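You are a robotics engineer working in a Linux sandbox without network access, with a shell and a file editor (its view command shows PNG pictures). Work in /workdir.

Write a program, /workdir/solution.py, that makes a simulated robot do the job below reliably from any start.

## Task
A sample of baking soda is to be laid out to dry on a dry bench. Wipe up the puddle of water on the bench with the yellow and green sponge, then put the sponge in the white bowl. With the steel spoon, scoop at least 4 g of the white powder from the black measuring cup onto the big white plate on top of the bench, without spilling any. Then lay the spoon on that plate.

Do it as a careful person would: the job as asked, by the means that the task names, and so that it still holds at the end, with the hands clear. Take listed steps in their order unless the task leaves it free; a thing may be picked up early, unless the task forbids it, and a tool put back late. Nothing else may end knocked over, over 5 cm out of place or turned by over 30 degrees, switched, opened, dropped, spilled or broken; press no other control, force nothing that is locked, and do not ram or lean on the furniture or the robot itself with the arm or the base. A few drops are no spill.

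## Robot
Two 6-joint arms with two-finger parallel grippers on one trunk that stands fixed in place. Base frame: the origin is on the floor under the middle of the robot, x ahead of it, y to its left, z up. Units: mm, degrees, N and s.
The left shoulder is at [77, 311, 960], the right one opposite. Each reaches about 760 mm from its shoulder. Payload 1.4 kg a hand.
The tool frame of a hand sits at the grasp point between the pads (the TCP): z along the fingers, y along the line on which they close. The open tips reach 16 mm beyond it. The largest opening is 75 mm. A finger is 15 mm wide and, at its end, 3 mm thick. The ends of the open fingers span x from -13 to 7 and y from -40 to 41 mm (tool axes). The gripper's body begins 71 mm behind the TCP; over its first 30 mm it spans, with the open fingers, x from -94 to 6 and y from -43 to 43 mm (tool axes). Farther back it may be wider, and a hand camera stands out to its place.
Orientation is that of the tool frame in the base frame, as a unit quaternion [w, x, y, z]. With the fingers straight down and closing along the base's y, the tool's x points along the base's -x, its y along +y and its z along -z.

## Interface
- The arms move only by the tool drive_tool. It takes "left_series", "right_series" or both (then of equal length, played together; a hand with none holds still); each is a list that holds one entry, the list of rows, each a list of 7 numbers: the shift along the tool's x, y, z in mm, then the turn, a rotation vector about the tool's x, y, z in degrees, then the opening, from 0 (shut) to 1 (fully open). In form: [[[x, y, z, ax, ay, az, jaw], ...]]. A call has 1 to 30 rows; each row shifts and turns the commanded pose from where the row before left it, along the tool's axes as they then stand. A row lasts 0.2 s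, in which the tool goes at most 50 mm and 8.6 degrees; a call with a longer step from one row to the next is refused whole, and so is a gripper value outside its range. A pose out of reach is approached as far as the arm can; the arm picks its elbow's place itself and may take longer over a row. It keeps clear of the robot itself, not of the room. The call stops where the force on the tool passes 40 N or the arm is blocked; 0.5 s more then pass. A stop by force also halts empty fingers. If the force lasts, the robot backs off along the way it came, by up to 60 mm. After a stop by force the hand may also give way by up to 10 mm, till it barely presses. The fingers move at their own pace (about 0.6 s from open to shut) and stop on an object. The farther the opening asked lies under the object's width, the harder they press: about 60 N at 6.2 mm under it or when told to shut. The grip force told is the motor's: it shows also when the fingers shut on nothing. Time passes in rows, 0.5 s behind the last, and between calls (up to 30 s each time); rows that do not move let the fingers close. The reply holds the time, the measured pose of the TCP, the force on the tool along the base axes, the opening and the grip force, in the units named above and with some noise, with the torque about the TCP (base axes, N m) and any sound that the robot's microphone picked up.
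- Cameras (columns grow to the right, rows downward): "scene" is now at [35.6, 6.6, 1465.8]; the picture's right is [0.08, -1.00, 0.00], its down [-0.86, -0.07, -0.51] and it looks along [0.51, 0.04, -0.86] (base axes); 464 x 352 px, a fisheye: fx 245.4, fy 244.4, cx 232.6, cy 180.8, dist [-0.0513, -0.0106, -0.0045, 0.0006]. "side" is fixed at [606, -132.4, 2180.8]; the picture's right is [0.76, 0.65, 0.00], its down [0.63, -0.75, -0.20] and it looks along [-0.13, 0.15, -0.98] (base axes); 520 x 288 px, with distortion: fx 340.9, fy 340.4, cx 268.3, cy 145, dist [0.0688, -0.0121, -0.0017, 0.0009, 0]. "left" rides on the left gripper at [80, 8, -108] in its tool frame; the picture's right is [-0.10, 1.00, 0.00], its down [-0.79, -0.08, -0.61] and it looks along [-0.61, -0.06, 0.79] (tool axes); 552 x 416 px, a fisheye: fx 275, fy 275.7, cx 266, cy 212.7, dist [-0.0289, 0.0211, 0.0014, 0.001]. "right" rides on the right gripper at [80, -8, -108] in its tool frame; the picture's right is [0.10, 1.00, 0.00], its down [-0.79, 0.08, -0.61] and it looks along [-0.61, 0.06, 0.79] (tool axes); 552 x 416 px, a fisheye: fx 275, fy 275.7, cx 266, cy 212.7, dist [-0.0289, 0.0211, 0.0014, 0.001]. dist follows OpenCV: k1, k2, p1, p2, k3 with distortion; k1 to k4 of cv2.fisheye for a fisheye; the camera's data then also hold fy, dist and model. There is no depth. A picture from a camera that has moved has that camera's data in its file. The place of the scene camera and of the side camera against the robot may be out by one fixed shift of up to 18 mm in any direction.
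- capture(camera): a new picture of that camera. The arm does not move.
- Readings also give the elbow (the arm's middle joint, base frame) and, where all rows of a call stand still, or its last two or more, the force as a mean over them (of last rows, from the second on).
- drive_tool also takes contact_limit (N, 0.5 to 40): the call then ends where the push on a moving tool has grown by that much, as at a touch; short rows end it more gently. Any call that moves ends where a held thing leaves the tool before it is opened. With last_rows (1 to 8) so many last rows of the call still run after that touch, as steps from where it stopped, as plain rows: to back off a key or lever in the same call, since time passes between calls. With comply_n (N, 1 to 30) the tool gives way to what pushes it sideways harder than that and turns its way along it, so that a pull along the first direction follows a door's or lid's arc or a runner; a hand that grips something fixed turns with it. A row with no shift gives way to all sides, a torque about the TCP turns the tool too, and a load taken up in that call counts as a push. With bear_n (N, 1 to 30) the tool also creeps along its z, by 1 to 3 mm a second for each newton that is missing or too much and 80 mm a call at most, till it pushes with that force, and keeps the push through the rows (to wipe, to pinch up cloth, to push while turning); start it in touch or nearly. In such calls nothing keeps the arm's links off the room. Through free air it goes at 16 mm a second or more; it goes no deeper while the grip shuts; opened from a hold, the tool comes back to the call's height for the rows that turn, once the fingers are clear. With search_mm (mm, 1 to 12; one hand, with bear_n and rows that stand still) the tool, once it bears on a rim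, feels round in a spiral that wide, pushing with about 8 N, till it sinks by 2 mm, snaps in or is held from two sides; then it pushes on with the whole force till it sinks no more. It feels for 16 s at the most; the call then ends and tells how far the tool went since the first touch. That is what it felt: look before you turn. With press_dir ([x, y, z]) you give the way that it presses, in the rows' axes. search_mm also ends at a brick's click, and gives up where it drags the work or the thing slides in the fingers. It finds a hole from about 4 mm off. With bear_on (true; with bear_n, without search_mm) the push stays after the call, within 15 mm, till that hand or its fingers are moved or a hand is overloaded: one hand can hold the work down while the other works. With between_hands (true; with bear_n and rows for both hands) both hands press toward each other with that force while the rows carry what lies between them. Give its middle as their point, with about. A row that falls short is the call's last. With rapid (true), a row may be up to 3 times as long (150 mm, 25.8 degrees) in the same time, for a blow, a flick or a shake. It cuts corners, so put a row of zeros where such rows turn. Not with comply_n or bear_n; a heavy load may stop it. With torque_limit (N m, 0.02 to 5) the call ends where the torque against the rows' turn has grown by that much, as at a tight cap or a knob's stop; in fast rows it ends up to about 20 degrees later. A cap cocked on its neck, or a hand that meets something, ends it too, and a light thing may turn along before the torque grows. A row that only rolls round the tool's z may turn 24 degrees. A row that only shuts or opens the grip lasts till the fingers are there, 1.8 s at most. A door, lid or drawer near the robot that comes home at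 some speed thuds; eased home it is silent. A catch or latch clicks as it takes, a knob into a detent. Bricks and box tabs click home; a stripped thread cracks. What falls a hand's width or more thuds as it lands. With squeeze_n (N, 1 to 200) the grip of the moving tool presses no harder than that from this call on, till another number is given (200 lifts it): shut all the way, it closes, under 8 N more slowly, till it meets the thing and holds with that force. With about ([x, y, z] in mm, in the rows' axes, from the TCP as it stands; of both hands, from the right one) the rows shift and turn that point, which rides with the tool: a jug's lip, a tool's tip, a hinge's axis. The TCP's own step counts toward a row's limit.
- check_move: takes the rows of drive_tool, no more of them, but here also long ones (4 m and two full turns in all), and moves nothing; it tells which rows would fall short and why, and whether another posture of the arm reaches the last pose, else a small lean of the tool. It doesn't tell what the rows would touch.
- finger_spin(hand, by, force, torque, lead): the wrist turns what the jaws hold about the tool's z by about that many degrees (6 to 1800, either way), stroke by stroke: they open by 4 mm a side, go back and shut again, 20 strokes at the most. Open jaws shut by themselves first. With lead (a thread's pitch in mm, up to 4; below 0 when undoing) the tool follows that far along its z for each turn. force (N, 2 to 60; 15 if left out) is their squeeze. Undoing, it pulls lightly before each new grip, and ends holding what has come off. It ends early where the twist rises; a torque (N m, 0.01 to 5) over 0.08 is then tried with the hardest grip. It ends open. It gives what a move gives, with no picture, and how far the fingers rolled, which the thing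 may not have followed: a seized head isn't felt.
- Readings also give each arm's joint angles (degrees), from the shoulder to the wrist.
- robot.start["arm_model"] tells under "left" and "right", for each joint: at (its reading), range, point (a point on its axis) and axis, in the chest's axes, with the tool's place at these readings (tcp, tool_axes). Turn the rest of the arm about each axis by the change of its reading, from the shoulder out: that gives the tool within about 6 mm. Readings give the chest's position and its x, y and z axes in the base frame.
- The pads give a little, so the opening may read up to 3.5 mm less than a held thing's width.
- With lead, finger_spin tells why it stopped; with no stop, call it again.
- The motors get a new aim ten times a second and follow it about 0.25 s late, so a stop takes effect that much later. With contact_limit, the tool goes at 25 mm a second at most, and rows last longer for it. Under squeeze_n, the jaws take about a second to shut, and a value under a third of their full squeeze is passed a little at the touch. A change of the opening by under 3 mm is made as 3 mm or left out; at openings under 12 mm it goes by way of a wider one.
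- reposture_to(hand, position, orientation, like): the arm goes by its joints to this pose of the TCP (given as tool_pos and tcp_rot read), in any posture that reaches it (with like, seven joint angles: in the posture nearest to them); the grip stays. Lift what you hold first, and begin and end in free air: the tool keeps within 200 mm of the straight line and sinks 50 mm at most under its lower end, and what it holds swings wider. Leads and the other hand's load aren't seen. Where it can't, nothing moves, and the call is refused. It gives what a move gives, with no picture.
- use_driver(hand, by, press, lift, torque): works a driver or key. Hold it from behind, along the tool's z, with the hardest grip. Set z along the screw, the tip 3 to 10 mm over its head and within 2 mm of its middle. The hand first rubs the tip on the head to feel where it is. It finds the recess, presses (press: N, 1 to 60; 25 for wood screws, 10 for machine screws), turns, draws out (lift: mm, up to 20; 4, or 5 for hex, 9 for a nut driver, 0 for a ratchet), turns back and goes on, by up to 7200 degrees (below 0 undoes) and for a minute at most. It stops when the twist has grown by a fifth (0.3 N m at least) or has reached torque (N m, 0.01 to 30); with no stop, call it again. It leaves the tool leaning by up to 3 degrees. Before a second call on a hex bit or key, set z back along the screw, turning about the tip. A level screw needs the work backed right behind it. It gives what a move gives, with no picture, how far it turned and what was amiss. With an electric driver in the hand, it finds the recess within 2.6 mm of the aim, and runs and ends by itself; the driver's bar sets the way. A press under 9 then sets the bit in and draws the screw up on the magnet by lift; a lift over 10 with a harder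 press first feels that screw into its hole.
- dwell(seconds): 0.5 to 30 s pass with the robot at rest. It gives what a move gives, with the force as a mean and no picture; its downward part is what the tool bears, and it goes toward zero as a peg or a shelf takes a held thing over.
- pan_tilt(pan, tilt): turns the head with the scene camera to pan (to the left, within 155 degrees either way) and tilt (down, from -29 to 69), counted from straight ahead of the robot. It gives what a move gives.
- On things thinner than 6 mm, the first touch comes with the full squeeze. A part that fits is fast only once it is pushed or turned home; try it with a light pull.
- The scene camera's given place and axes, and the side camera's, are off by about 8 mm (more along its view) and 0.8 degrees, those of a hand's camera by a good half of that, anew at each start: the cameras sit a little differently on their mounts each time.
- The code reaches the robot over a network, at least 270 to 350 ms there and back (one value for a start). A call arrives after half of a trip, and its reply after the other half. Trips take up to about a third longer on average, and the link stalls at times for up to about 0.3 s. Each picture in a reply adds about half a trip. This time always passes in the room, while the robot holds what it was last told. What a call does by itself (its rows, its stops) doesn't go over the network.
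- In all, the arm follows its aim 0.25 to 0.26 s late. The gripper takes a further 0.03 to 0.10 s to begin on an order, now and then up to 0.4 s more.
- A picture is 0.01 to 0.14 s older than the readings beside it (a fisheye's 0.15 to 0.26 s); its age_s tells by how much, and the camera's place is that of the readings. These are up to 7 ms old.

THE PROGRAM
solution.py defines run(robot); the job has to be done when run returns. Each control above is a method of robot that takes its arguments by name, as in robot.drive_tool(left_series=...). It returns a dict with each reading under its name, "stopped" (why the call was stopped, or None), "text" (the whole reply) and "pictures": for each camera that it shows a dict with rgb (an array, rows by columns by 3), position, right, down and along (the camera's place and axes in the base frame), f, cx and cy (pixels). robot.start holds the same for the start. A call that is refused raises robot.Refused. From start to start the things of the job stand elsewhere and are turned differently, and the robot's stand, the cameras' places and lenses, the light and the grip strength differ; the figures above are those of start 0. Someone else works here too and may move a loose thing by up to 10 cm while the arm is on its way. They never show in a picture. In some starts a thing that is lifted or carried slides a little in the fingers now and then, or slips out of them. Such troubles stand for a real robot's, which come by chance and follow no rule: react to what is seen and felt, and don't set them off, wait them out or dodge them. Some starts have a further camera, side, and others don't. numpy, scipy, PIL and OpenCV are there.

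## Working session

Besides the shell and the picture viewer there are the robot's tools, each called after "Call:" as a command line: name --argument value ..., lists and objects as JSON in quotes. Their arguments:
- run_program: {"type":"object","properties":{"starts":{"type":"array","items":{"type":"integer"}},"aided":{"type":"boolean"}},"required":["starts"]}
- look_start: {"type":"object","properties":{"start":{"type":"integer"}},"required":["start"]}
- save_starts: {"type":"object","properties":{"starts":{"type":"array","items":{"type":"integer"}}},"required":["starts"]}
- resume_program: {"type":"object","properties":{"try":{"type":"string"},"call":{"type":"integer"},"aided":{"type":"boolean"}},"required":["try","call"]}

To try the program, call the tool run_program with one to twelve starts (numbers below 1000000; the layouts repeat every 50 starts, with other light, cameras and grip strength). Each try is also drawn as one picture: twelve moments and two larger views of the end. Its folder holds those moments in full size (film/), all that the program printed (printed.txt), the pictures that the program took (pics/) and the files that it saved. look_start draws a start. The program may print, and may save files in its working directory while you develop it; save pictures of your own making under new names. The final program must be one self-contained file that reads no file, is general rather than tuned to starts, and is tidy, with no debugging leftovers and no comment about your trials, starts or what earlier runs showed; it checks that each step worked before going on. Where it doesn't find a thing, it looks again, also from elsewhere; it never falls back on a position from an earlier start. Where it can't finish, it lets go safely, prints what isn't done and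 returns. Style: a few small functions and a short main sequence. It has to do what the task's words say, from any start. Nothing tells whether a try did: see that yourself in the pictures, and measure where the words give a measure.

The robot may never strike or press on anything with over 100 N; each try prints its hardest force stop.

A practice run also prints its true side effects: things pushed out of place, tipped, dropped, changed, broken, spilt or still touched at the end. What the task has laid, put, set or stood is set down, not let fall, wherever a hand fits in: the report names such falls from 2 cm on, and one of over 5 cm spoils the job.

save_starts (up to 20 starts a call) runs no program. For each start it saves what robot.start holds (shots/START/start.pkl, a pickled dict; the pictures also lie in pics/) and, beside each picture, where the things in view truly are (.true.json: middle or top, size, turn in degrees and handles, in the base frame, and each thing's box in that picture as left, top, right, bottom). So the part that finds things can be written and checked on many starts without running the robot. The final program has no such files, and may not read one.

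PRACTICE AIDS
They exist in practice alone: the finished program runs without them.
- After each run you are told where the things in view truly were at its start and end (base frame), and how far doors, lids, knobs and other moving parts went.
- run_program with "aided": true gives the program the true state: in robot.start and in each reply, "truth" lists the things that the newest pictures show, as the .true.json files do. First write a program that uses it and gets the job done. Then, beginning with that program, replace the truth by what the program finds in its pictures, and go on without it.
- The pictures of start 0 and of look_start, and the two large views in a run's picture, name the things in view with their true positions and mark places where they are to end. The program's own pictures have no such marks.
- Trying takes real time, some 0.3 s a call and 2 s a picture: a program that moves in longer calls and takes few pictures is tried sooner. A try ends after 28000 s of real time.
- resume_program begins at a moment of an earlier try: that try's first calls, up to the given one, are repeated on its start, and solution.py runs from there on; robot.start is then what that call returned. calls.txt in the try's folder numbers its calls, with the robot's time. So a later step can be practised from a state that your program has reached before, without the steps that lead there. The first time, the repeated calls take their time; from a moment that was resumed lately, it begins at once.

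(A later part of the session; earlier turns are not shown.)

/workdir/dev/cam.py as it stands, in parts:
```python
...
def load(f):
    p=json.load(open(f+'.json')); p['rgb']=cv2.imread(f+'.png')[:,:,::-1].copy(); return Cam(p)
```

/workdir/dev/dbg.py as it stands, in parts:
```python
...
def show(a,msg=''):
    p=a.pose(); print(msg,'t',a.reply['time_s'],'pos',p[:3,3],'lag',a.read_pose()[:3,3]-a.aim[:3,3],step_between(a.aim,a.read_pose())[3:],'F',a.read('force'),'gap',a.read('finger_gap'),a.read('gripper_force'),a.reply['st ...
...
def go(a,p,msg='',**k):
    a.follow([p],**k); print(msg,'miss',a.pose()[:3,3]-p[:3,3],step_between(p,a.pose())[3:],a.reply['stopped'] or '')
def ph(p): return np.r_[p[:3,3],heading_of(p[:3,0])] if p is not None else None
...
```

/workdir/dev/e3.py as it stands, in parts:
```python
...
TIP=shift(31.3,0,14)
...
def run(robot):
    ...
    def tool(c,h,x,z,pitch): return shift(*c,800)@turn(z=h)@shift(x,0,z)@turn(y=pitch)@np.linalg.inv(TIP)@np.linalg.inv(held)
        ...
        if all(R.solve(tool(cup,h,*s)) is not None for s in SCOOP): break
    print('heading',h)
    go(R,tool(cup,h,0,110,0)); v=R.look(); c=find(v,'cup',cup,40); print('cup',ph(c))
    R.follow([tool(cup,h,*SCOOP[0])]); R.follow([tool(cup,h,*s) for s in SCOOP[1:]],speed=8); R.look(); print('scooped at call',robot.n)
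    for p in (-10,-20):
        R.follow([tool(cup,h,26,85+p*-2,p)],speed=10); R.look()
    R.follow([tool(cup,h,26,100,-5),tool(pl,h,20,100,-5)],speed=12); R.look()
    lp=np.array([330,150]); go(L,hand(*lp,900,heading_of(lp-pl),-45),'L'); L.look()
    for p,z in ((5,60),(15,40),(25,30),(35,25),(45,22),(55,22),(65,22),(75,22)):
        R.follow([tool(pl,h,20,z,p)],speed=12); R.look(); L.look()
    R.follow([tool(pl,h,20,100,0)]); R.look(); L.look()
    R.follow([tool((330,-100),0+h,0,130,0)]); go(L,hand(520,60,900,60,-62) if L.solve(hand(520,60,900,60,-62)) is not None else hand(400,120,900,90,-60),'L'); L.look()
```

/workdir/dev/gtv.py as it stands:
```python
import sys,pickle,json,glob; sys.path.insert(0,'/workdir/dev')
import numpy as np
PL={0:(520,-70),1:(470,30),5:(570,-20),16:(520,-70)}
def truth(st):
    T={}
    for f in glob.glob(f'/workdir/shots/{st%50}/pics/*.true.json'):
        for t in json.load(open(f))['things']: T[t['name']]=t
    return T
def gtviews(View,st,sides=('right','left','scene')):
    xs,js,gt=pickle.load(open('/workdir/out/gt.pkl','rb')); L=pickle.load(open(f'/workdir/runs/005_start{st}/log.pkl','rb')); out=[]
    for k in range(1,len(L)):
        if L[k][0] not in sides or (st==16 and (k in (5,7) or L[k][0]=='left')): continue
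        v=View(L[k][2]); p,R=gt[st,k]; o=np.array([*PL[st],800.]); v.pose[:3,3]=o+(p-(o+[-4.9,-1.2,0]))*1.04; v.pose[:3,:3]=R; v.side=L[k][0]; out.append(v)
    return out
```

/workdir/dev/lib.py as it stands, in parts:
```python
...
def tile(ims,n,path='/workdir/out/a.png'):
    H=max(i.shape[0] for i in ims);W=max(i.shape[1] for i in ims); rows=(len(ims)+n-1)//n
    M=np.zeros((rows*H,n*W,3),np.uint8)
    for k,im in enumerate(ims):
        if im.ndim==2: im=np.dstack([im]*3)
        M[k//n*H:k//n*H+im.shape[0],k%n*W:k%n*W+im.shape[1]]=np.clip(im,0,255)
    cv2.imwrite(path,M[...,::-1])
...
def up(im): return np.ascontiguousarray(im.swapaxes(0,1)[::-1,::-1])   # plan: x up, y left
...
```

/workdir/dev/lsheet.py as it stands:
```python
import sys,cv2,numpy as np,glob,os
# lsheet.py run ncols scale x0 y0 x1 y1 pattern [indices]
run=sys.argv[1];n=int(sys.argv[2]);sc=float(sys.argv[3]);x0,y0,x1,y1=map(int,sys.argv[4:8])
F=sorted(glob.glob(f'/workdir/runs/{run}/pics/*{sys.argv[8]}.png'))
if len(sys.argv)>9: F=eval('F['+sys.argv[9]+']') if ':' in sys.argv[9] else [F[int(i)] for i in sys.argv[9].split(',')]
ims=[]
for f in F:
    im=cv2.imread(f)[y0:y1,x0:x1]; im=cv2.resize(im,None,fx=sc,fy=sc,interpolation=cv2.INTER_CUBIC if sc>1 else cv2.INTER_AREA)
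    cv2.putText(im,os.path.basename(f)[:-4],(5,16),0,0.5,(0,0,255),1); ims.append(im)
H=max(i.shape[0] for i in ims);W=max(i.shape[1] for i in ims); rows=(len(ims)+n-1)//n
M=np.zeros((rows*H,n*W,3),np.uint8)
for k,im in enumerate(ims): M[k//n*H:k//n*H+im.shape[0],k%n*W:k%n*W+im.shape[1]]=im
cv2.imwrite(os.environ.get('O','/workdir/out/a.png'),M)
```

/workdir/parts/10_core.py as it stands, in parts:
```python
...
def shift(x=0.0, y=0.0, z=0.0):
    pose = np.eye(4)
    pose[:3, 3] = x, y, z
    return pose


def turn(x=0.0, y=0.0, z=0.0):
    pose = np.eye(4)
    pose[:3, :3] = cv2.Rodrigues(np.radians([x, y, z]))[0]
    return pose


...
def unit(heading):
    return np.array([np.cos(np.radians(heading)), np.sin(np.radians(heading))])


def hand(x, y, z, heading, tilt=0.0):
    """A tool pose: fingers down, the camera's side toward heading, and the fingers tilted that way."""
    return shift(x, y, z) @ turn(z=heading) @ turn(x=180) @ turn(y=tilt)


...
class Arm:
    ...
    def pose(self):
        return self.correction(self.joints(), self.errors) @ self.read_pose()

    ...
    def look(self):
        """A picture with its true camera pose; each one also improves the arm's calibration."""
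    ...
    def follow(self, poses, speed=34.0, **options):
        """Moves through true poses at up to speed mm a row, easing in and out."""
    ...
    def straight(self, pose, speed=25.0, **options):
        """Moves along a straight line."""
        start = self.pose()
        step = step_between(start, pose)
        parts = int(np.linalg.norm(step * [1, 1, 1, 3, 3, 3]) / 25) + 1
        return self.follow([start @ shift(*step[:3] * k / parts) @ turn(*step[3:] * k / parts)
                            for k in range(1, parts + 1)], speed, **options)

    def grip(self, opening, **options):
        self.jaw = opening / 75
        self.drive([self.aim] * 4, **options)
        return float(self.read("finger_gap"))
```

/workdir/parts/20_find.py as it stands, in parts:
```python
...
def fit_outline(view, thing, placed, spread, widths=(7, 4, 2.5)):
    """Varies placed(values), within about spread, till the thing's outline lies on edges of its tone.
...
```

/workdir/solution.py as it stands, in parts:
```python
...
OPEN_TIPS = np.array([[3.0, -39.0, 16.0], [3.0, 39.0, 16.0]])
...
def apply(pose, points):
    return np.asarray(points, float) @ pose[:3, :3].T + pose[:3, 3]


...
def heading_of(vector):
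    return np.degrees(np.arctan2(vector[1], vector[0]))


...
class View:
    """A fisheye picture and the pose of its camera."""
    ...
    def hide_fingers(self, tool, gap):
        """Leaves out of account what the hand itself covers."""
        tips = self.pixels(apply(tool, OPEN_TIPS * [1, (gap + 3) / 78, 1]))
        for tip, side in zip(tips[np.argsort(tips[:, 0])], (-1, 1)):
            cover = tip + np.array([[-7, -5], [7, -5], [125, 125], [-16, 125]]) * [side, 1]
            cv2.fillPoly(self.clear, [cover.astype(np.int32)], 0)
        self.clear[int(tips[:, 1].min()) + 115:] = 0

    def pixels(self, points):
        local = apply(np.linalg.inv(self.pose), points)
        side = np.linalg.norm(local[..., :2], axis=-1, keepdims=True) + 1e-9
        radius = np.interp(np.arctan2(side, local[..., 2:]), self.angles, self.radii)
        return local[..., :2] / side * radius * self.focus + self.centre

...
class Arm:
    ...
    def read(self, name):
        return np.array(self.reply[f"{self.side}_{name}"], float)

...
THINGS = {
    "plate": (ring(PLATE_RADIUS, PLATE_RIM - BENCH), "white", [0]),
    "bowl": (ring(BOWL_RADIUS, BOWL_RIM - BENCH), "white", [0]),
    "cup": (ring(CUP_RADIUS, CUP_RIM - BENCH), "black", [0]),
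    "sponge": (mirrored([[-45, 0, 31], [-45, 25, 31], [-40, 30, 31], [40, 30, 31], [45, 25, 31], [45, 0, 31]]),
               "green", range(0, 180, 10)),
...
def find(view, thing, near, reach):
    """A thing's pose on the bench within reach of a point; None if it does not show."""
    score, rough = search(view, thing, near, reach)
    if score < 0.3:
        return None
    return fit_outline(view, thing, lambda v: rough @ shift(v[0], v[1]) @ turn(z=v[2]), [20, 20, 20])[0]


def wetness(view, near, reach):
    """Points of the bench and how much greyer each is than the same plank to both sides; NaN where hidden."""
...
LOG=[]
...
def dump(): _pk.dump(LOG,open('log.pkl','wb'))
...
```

View /workdir/out/a.png

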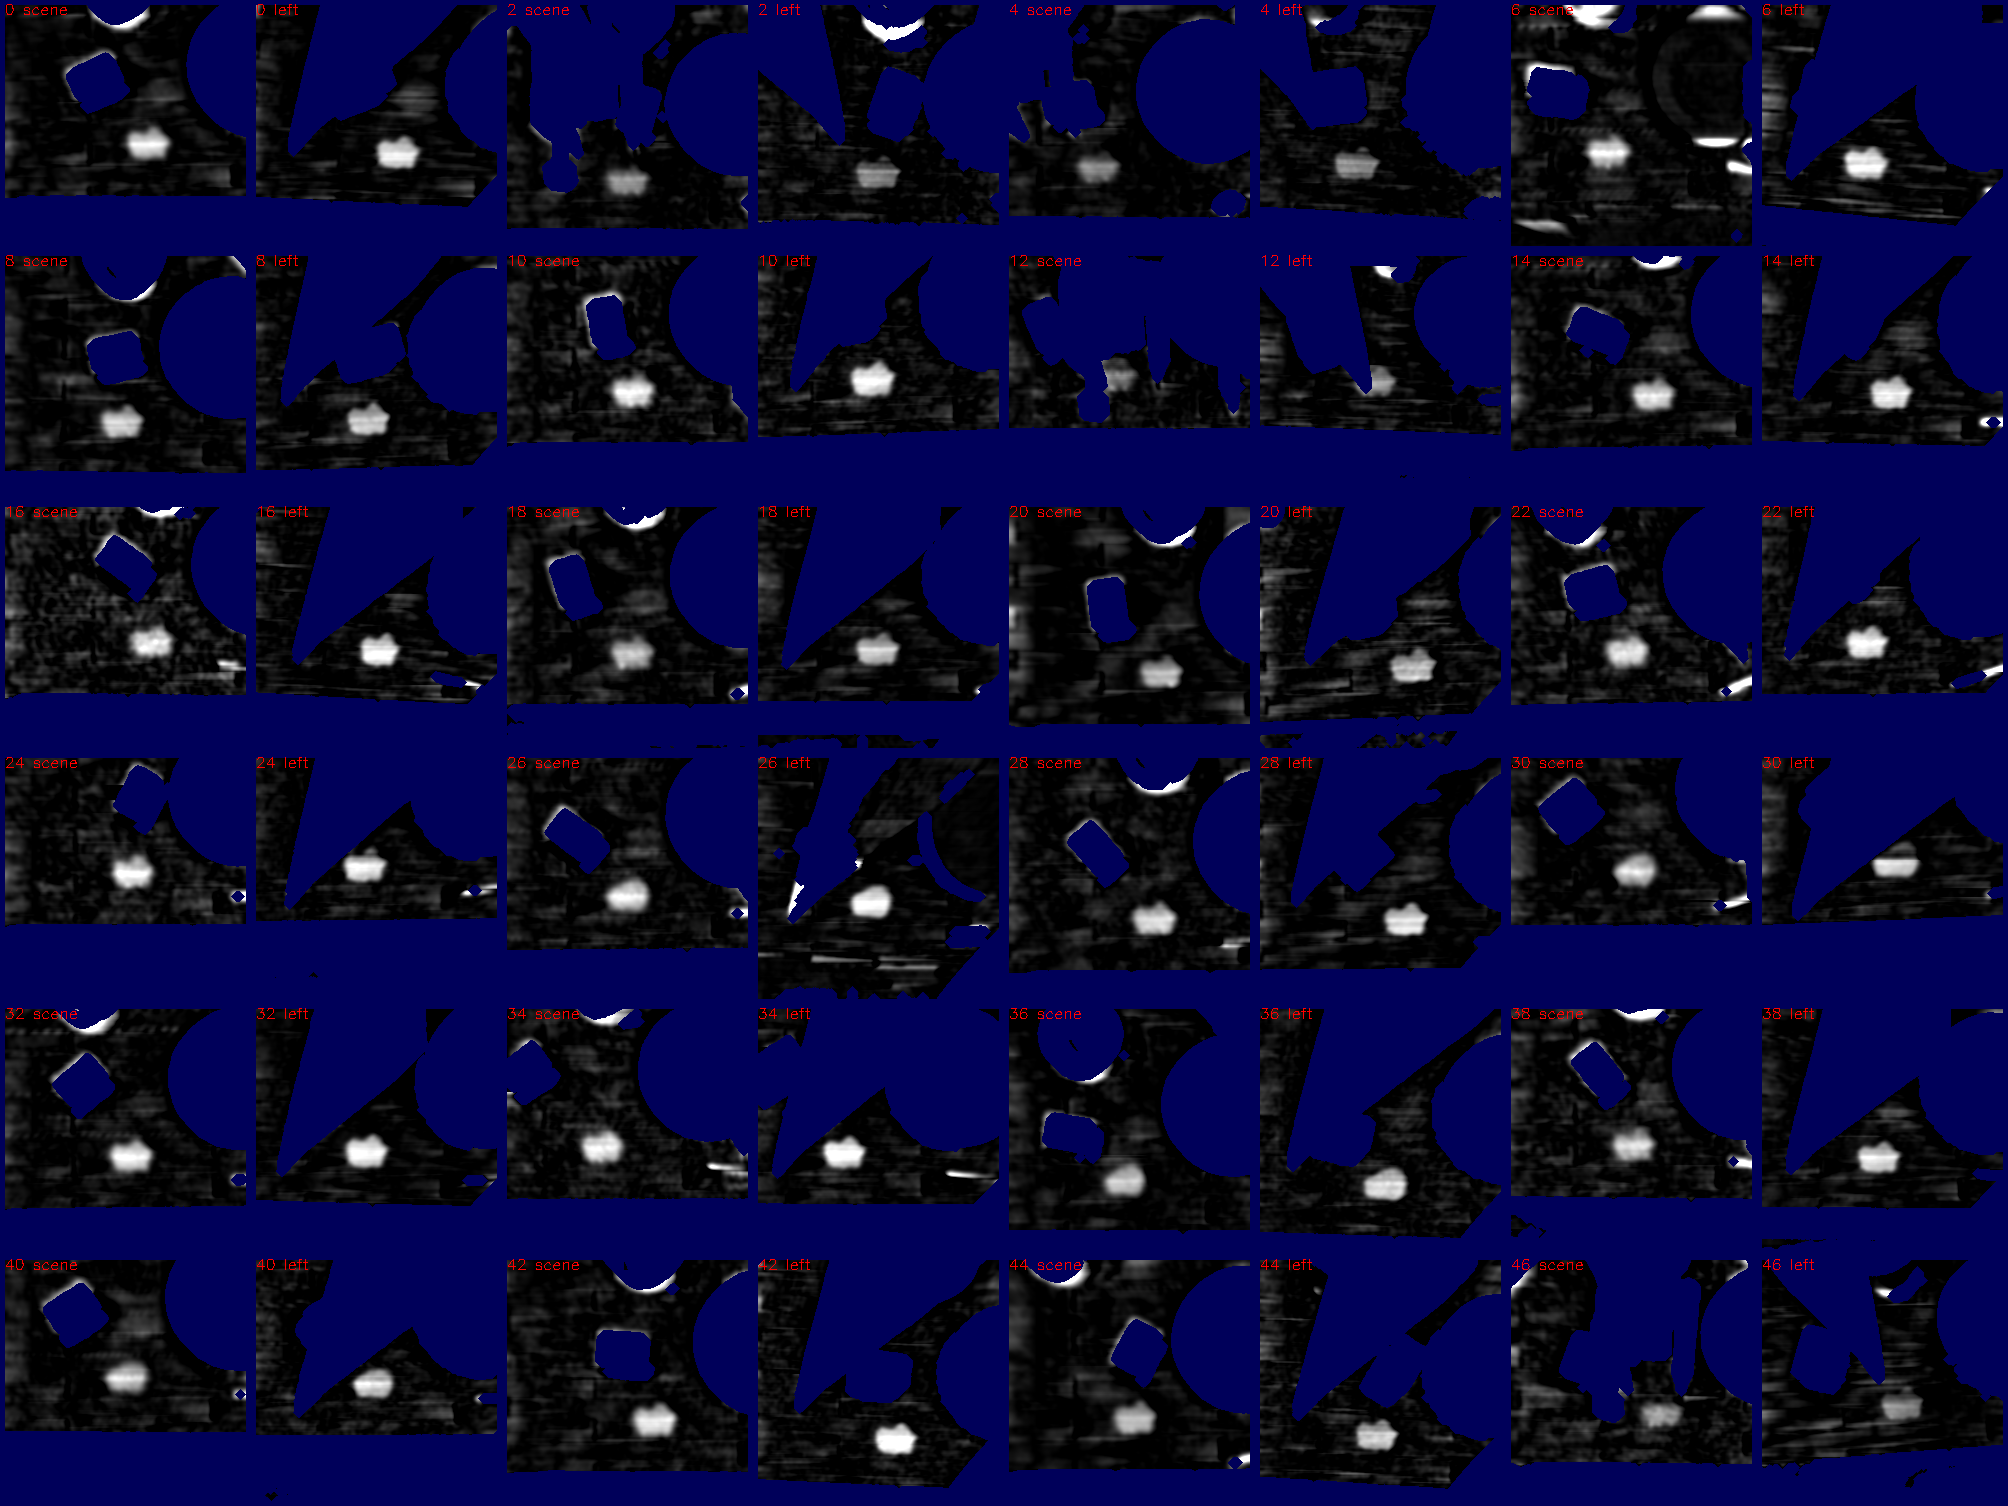

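Call:
run_program --starts '[1]' --aided true

```text
start 1: the program ran to its end; ended at 90 s after 54 calls; force stops 0; side effects: sponge was dropped, not set down; sponge was let fall 6 cm into its place; picture: runs/011_start1/film.png
truly, at the start (base frame, mm): sponge middle [437.0, 258.0, 816.0]; used cereal bowl middle [620.0, 230.0, 834.0], turned -90.0 degrees; spoon middle [297.0, -143.0, 809.0], turned 94.0 degrees; measuring cup middle [429.0, -215.0, 828.0], turned -141.0 degrees; dinner plate middle [470.0, 30.0, 812.0], turned -90.0 degrees; left bench drawer middle [440.0, 232.0, 674.0], slid to 0.0 (shut 0.0, open 420.0); toothbrush middle [735.0, 150.0, 808.0], turned -85.0 degrees
truly, at the end (base frame, mm): sponge middle [620.0, 228.0, 841.0]; used cereal bowl middle [620.0, 230.0, 834.0], turned -90.0 degrees; spoon middle [297.0, -143.0, 809.0], turned 94.0 degrees; measuring cup middle [429.0, -215.0, 828.0], turned -141.0 degrees; dinner plate middle [470.0, 30.0, 812.0], turned -90.0 degrees; toothbrush middle [735.0, 150.0, 808.0], turned -85.0 degrees; used mug middle [350.0, -618.0, 847.0], turned -90.0 degrees; left bench drawer middle [440.0, 232.0, 674.0], slid to 0.0 (shut 0.0, open 420.0); vinegar bottle middle [870.0, 200.0, 916.0], turned -90.0 degrees; dishwasher salt lid middle [860.0, 330.0, 902.0], turned -90.0 degrees; dishwasher salt tub middle [860.0, 330.0, 852.0], turned -90.0 degrees; lid middle [870.0, 200.0, 1027.0], turned -90.0 degrees; baking soda lid middle [800.0, 480.0, 895.0], turned -90.0 degrees; baking soda tub middle [800.0, 480.0, 849.0], turned -90.0 degrees; spray bottle trigger middle [880.0, 97.0, 1025.0], turned to -0.0 degrees (shut 0.0, open 20.0); spray bottle middle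 [880.0, 60.0, 935.0], turned -90.0 degrees
truly, parts that move: left bench drawer slides from 0 (shut) to 420 (open) mm: 0 at the start, 0 to 0 on the way, 0 at the end; right bench drawer slides from 0 (shut) to 420 (open) mm: 0 at the start, 0 to 0 on the way, 0 at the end; spray bottle trigger turns from 0 (shut) to 20 (open) degrees: -0 at the start, -0 to -0 on the way, -0 at the end
 miss [ 0.1 -0.1  0.5] [-0.1  0.1 -0. ] 
 miss [-1.2  0.2  0.6] [ 0.1 -0.  -0. ] 
sponge [451.  261.2 800.   69.9]
 miss [-0.1 -0.  -1.1] [-0.1  0.4  0.2] 
puddle [356. 242.] 3.5504675643938435
lean 0 h 249.86562381811993 rho -5.670951749493897
 miss [ 0.4 -0.  -0.1] [-0.   0.1 -0.1] 
sponge [453.5 257.6 800.   69.8]
down t 20.7 pos [454.1 257.4 824.6] lag [3.2 0.1 5.5] [ 0.7  0.3 -0.1] F [ 0.4 -0.1  1. ] gap 75.0 0.0 None
grip t 26.0 pos [450.1 258.3 824.4] lag [2.4 0.2 3.6] [ 0.6 -0.1 -0.5] F [-0.2 -0.1  2.5] gap 52.2 5.3 None
up t 28.9 pos [453.  257.3 872.2] lag [-2.9  0.5 -6.5] [-0.6  0.4  0.3] F [-0.3  0.1 -2.9] gap 47.4 5.4 None
 miss [-0.3 -0.4 -0.2] [ 0.  -0.   0.1] 
 miss [-0.7  0.2  1.2] [-0.1 -0.1 -0.1] 
above t 37.0 pos [355.3 322.2 851.2] lag [ 0.4 -0.3 -0.2] [-0.3  0.3 -0.1] F [ 6.7 -0.6  0.2] gap 47.4 5.8 None
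pressed t 39.0 pos [355.5 322.4 822. ] lag [3.2 0.5 4.8] [-0.4 -0.6 -0.2] F [-0.8  0.1  3.6] gap 47.6 5.9 None
stroke t 43.5 pos [358.5 207.2 822. ] lag [1.1 3.7 2. ] [-0.2 -0.6 -0.1] F [-3.4  3.5  0.7] gap 47.4 5.8 None
 miss [-0.6 -1.3 -2.4] [ 0.4  0.4 -0.1] 
 miss [ 0.8 -1.2 -1. ] [ 0.2 -0.2  0. ] 
above t 50.7 pos [356.8 320.8 849. ] lag [ 1.1 -1.  -1.7] [-0.2  0.3 -0.1] F [ 6.4 -0.4 -0.6] gap 47.4 5.8 None
pressed t 52.8 pos [356.  323.6 821.5] lag [ 3.8 -0.2  4.6] [ 0.1 -0.8  0.1] F [-1.  -0.6  3.2] gap 47.6 5.9 None
stroke t 57.2 pos [359.  205.9 822.2] lag [1.2 3.1 1.8] [-0.1 -0.6  0.2] F [-3.4  2.7  0.3] gap 47.4 6.3 None
 miss [-1.9  0.2 -2.9] [ 0.1  0.3 -0.2] 
 miss [-1.2 -0.4  0. ] [-0.1  0.4  0.1] 
above t 64.6 pos [354.8 321.6 850. ] lag [-0.1 -0.6 -0.9] [-0.4  0.6 -0.1] F [ 4.  -1.1 -1.2] gap 47.4 5.8 None
pressed t 66.9 pos [356.2 321.6 819.4] lag [ 3.6 -0.8  5.5] [-0.2 -0.6 -0. ] F [-0.8 -0.1  5. ] gap 47.6 6.7 None
stroke t 71.5 pos [361.1 209.3 819.2] lag [2.7 5.1 2.6] [-0.6 -0.9  0.1] F [-2.3  3.6  3.4] gap 47.4 5.7 None
 miss [-0.6  0.6 -3. ] [0.4 0.5 0.2] 
 miss [ 0.7 -1.9 -2.2] [ 0.4  0.2 -0.2] 
bowl None [620. 230.]
 miss [-2.5  0.7 -1.9] [-0.1  0.4  0.1] 
in bowl t 83.8 pos [620.4 230.9 904.1] lag [0. 0. 0.] [-0.  0. -0.] F [ 0.  -0.6 -0.6] gap 47.4 5.7 stopped in row 3 (left hand): the force on the tool changed by as much as was asked; the commanded pose now lies on the row's line, as far along as the tool got
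```

```bash
cd /workdir && python dev/lsheet.py 011_start1 5 0.7 0 0 552 416 left 3:
```

```text
(no output)
```

View /workdir/out/a.png

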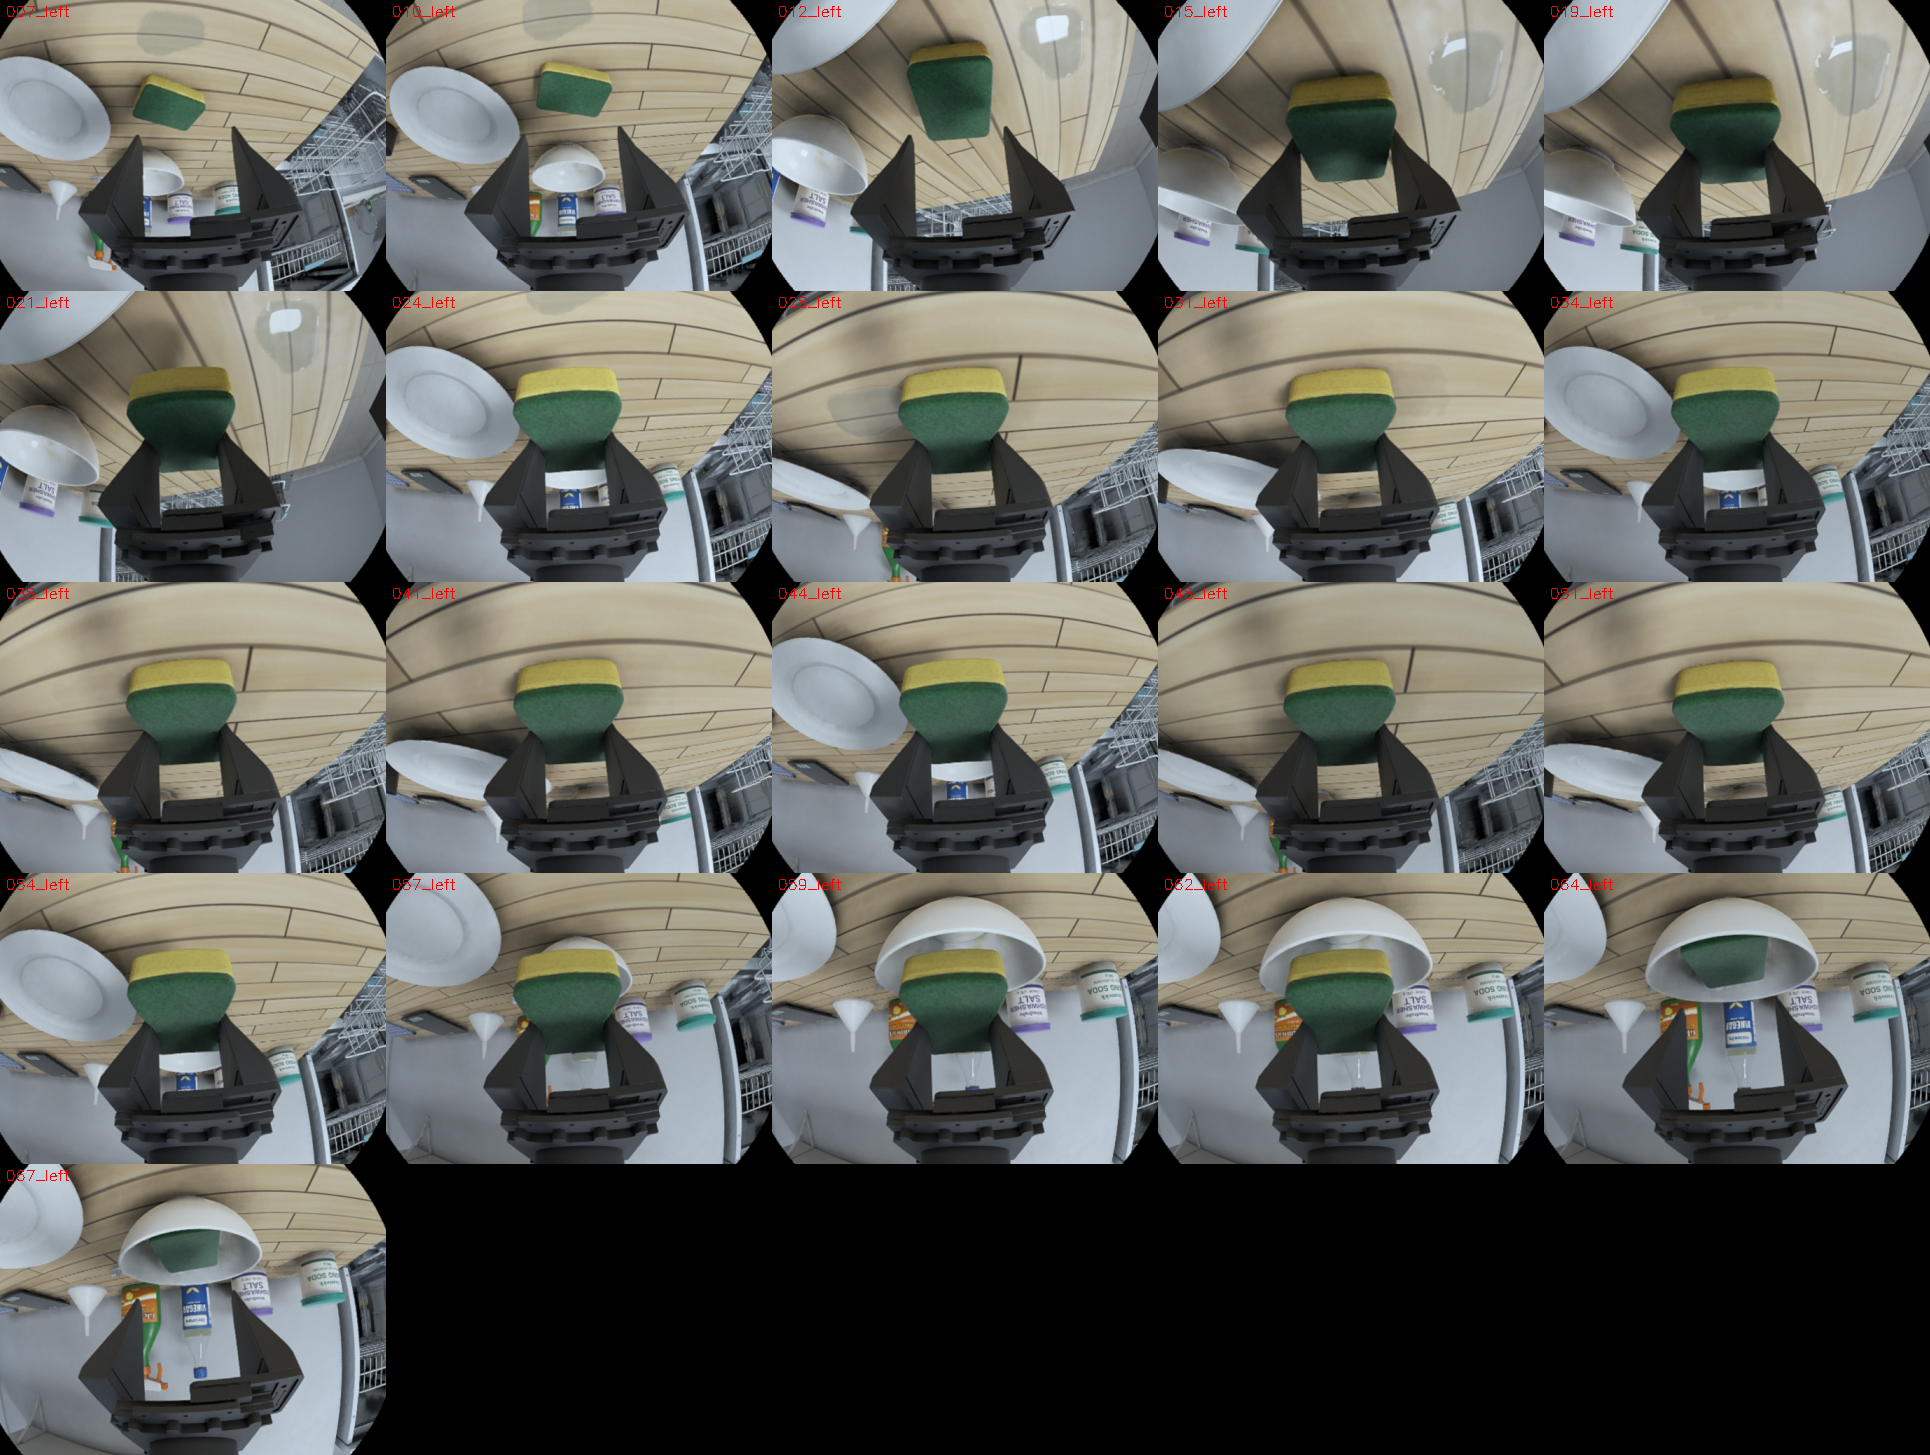

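```bash
cd /workdir && cat >> dev/lib.py <<'E'
def replay(run,quiet=True):
    """Re-runs a try's own program on its record; gives its namespace (LOG holds the views)."""
    import io,contextlib
    ns={}; exec(compile(open(f'/workdir/runs/{run}/solution.py').read(),f'/workdir/runs/{run}/solution.py','exec'),ns)
    with contextlib.redirect_stdout(io.StringIO() if quiet else sys.stdout):
        try: ns['run'](ns['Rec'](None,run,10**6))
        except Exception as e: print('replay ended:',repr(e),file=sys.stderr)
    return ns
def views(run):
    f=f'/workdir/out/views_{run}.pkl'
    if not os.path.exists(f):
        p=f'/workdir/runs/{run}/log.pkl'
        L=pickle.load(open(p,'rb')) if os.path.exists(p) else replay(run)['LOG']
        pickle.dump(L,open(f,'wb'))
    return Views(pickle.load(open(f,'rb')))
class Views:
    def __init__(s,L): s.L=L
    def __len__(s): return len(s.L)
    def __getitem__(s,k):
        d=s.L[k]
        v=View(dict(rgb=d['rgb'],position=d['pose'][:3,3],right=d['pose'][:3,0],down=d['pose'][:3,1],along=d['pose'][:3,2],f=d['focus'][0],fy=d['focus'][1],cx=d['centre'][0],cy=d['centre'][1],dist=[0,0,0,0]))
        v.radii=d['radii']; v.tool=d['tool']; v.gap=d['gap']; v.side=d['side']; v.t=d['t']; v.seen=d['seen']
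        if v.tool is not None: v.hide_fingers(v.tool,v.gap)
        return v
def draw(v,pts,sc=2,im=None,col=(255,0,0)):
    if im is None: im=cv2.resize(v.rgb.astype(np.uint8),None,fx=sc,fy=sc,interpolation=cv2.INTER_CUBIC)
    for p in v.pixels(pts).reshape(-1,2): cv2.circle(im,tuple(((p+.5)*sc-.5).round().astype(int).tolist()),1,col,-1)
    return im
E
python - <<'E'
exec(open('/workdir/dev/lib.py').read())
V=views('011_start1'); print(len(V))
ims=[]
for k in (1,2,3,4,5):
    v=V[k]; s=find(v,'sponge',(450,260),40); print(k,s[:2,3],heading_of(s[:2,0]))
    im=draw(v,apply(s,THINGS['sponge'][0])); im=draw(v,apply(v.tool,OPEN_TIPS),im=im,col=(0,255,255)); ims.append(im[60:620,250:850])
out=[]
for k in (3,8,11,14,17):
    p,w=wetness(V[k],(370,220),150); im=np.dstack([up(np.nan_to_num(w))*2000]*3); im[up(np.isnan(w))]=(0,0,90); out.append(cv2.resize(im,None,fx=1.3,fy=1.3))
tile(out,3,'/workdir/out/b.png'); ims.append(cv2.imread('/workdir/out/b.png')[...,::-1])
tile(ims,3)
E
```

```text
23
1 [451.1 264.9] 69.81738109947109
2 [451.  261.2] 69.86765433924435
3 [451.5 259.8] 69.75346616462896
4 [450.5 258.7] 69.35947314938241
5 [450.2 257.3] 66.83455388492878
```

View /workdir/out/a.png

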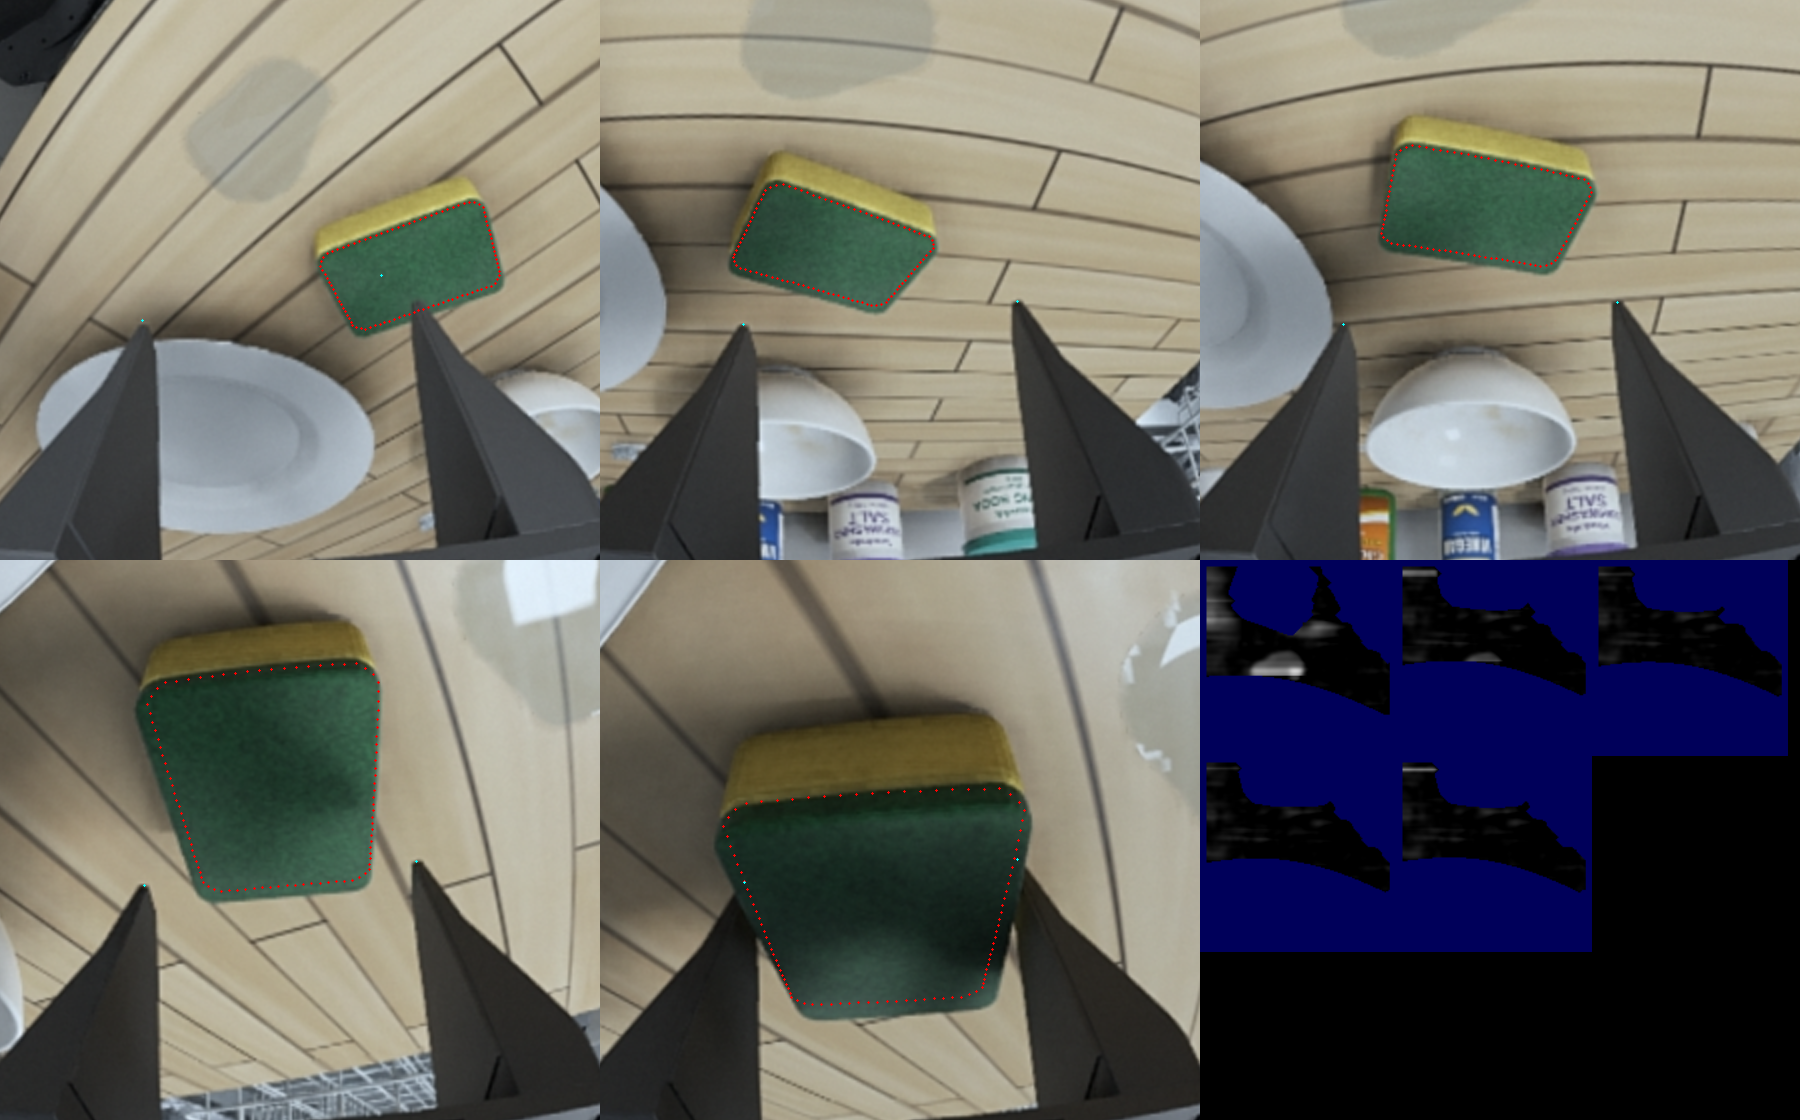

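```bash
cd /workdir && python - <<'E'
exec(open('/workdir/dev/lib.py').read())
V=views('011_start1')
from gtv import gtviews
def fit(v,near,h):
    s=find(v,'sponge',near,40)
    if s is None: return
    def placed(x): return s@shift(x[0],x[1],h-31)@turn(z=x[2])@np.diag([1.03+x[3]/100,1.06+x[4]/100,1,1])
    p,sh=fit_outline(v,'sponge',placed,[20,20,20,20,20],widths=(9,7,4,2.5))
    print(h,p[:2,3],round(90*np.linalg.norm(p[:3,0]),1),round(60*np.linalg.norm(p[:3,1]),1),round(sh,2))
for h in (31,28):
    for k in (1,2,3,4,5): fit(V[k],(450,260),h)
for i in range(6):
    c=np.array(truth(i)['sponge']['corners']); print(np.linalg.norm(np.diff(c[:,:2],axis=0),axis=1),truth(i)['sponge']['top_z'])
E
```

```text
31 [453.  263.9] 91.6 64.5 1.0
31 [453.4 261.3] 92.3 64.5 1.0
31 [453.8 259.9] 92.2 64.4 1.0
31 [452.9 260.7] 95.5 63.2 1.0
31 [451.3 262.5] 100.3 64.3 0.62
28 [455.4 262.9] 92.8 65.3 1.0
28 [456.4 261.7] 93.7 65.5 1.0
28 [456.4 259.8] 93.6 65.4 1.0
28 [454.2 263.4] 97.9 64.8 1.0
28 [453.2 266.9] 104.2 66.8 0.61
[90.  60.4 89.1] 832.0
[60.4 89.5 60.4] 832.0
[90.1 60.7 89.8] 832.0
[59.4 90.4 59.3] 832.0
[90.  59.2 89.8] 832.0
[89.7 59.9 89.7] 832.0
```

```bash
cd /workdir && cut -c1-90 runs/010_start1/calls.txt | sed -n '1,4p;22,42p'; python - <<'E'
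import pickle
L=pickle.load(open('/workdir/runs/010_start1/calls.pkl','rb'))
print([(i,l[0][:4],l[2].get('time_s')) for i,l in enumerate(L)][20:])
E
```

```text
1 0.2 s capture
2 3.4 s drive_tool
3 8.0 s drive_tool
4 8.4 s capture
22 47.9 s capture
23 50.9 s drive_tool
24 51.2 s capture
25 54.3 s drive_tool
26 54.6 s capture
27 61.6 s drive_tool
28 62.0 s capture
29 65.8 s drive_tool
30 66.1 s capture
31 68.7 s drive_tool
32 69.0 s capture
33 69.8 s capture
34 72.3 s drive_tool
35 72.7 s capture
36 73.5 s capture
37 76.3 s drive_tool
38 76.6 s capture
39 77.4 s capture
[(20, 'driv', 42.5), (21, 'driv', 47.5), (22, 'capt', None), (23, 'driv', 50.9), (24, 'capt', None), (25, 'driv', 54.3), (26, 'capt', None), (27, 'driv', 61.6), (28, 'capt', None), (29, 'driv', 65.8), (30, 'capt', None), (31, 'driv', 68.7), (32, 'capt', None), (33, 'capt', None), (34, 'driv', 72.3), (35, 'capt', None), (36, 'capt', None), (37, 'driv', 76.3), (38, 'capt', None), (39, 'capt', None)]
```

```bash
cd /workdir && python - <<'E'
s=open('dev/e3.py').read()
i=s.index("    for p,z in ((5,60)")
s=s[:i]+'''    for p,z in ((5,60),(15,40),(25,30)):
        R.follow([tool(pl,h,20,z,p)],speed=12); R.look(); L.look()
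    print('live from',robot.n)
    rho=heading_of(pl-[60,-300]); v=R.look(); p2=find(v,'plate',pl,40); print('plate',ph(p2))
    if p2 is not None: pl=p2[:2,3]
    def dump(z,pitch,lean): return shift(*pl,800)@turn(z=rho)@shift(20,10,z)@turn(y=-lean)@turn(z=90)@turn(y=pitch)@np.linalg.inv(TIP)@np.linalg.inv(held)
    for p,z,l in ((25,30,10),(40,24,12),(50,22,15),(60,22,15),(70,22,18),(80,22,18),(90,22,18)):
        R.follow([dump(z,p,l)],speed=10); R.look(); L.look()
    R.follow([dump(60,60,15),dump(100,20,15)],speed=15); R.look(); L.look()
    go(L,hand(250,440,1000,180))
    lay=lambda z,p: shift(*pl,800)@turn(z=rho)@shift(-25,45,z)@turn(z=85)@turn(y=p)@np.linalg.inv(held)
    R.follow([lay(40,6)],speed=15); R.look()
    for z in (16,12,9,6,3):
        R.straight(lay(z,6),speed=4); show(R,f'lay {z}'); R.look()
    R.grip(30); R.look(); R.straight(shift(z=60)@R.pose()); R.look()
    R.grip(75); go(R,hand(*(pl-60*unit(rho)),920,rho+180,-15)); R.look()
    go(R,hand(250,-420,1000,180))
'''
open('dev/e5.py','w').write(s)
E
cat parts/10_core.py parts/20_find.py dev/dbg.py dev/e5.py > solution.py; echo '["010_start1",39]' > resume.json
```

```text
(no output)
```

Call:
resume_program --try "010_start1" --call 39 --aided true

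```text
start 1: the program crashed; ended at 113 s after 19 calls; force stops 0; side effects: soda spoon is still touched; sponge was laid on the spill, not wiped over it; picture: runs/012_start1/film.png
truly, at the start (base frame, mm): sponge middle [437.0, 258.0, 816.0]; used cereal bowl middle [620.0, 230.0, 834.0], turned -90.0 degrees; spoon middle [297.0, -143.0, 809.0], turned 94.0 degrees; measuring cup middle [429.0, -215.0, 828.0], turned -141.0 degrees; dinner plate middle [470.0, 30.0, 812.0], turned -90.0 degrees; left bench drawer middle [440.0, 232.0, 674.0], slid to 0.0 (shut 0.0, open 420.0); toothbrush middle [735.0, 150.0, 808.0], turned -85.0 degrees
truly, at the end (base frame, mm): sponge middle [437.0, 258.0, 816.0]; used cereal bowl middle [620.0, 230.0, 834.0], turned -90.0 degrees; spoon middle [464.0, 17.0, 913.0], turned 67.0 degrees; measuring cup middle [429.0, -215.0, 828.0], turned -141.0 degrees; dinner plate middle [470.0, 30.0, 812.0], turned -90.0 degrees; left bench drawer middle [440.0, 232.0, 674.0], slid to 0.0 (shut 0.0, open 420.0); toothbrush middle [735.0, 150.0, 808.0], turned -85.0 degrees; funnel middle [850.0, -90.0, 862.0], turned 0.0 degrees; spray bottle middle [880.0, 60.0, 935.0], turned -90.0 degrees; spray bottle trigger middle [880.0, 97.0, 1025.0], turned to -0.0 degrees (shut 0.0, open 20.0)
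truly, parts that move: left bench drawer slides from 0 (shut) to 420 (open) mm: 0 at the start, 0 to 0 on the way, 0 at the end; right bench drawer slides from 0 (shut) to 420 (open) mm: 0 at the start, 0 to 0 on the way, 0 at the end; spray bottle trigger turns from 0 (shut) to 20 (open) degrees: -0 at the start, -0 to -0 on the way, -0 at the end; kitchen scale tare button slides from 0 (shut) to 2 (open) mm: -0 at the start, -0 to -0 on the way, -0 at the end
 miss [-0.7  0.3 -0.4] [ 0.2 -0.2 -0.2] 
cup [ 438.9 -198.7]
 miss [ 0.6 -0.8  0.5] [-0.2 -0.1  0.4] 
spoon [282.7 -79.  800.   94. ]
 miss [-0.8  0.8  0.2] [ 0.1 -0.   0.2] 
spoon [282.6 -79.1 800.   94.3]
touch t 22.2 pos [ 287.6 -158.8  818.8] lag [0. 0. 0.] [-0.  0. -0.] F [0.8 0.1 0.3] gap 36.1 0.0 stopped in row 9 (right hand): the force on the tool changed by as much as was asked; the commanded pose now lies on the row's line, as far along as the tool got
back t 23.6 pos [ 287.1 -158.4  820.8] lag [-3.1 -0.  -2.6] [0.6 0.1 0.3] F [ 0.8 -1.2 -1.1] gap 36.1 0.0 None
grip t 25.5 pos [ 287.4 -158.4  820.7] lag [-2.8 -0.  -2.6] [0.6 0.1 0.2] F [ 1.2 -0.3  0. ] gap 8.1 50.1 None
heading 90
 miss [-0.3 -0.9 -1.4] [ 0.1 -0.8 -0.2] 
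cup [ 437.3 -199.7  800.    -9.1]
scooped at call 22
L miss [ 0.8 -1.   2. ] [ 0.4 -0.3 -0.2] 
live from 39
plate [455.2  30.2 800.   -0. ]
Traceback (most recent call last):
  File "solution.py", line 535, in run
    try: f(ROB)
         ~^^^^^
  File "solution.py", line 577, in run
    R.follow([dump(z,p,l)],speed=10); R.look(); L.look()
    ~~~~~~~~^^^^^^^^^^^^^^^^^^^^^^^^
  File "solution.py", line 318, in follow
    raise Trouble(f"the {self.side} arm cannot reach {pose[:3, 3].round()}")
<run_path>.Trouble: the right arm cannot reach [433.  34. 927.]
```

```bash
cd /workdir && python dev/lsheet.py 012_start1 7 1.2 170 0 400 260 right 1: && O=out/b.png python dev/lsheet.py 012_start1 7 1.2 170 90 400 260 left 0: && python - <<'E'
import cv2,numpy as np
a=cv2.imread('out/a.png');b=cv2.imread('out/b.png');w=min(a.shape[1],b.shape[1]);cv2.imwrite('out/a.png',np.vstack([a[:,:w],b[:,:w]]))
E
```

```text
(no output)
```

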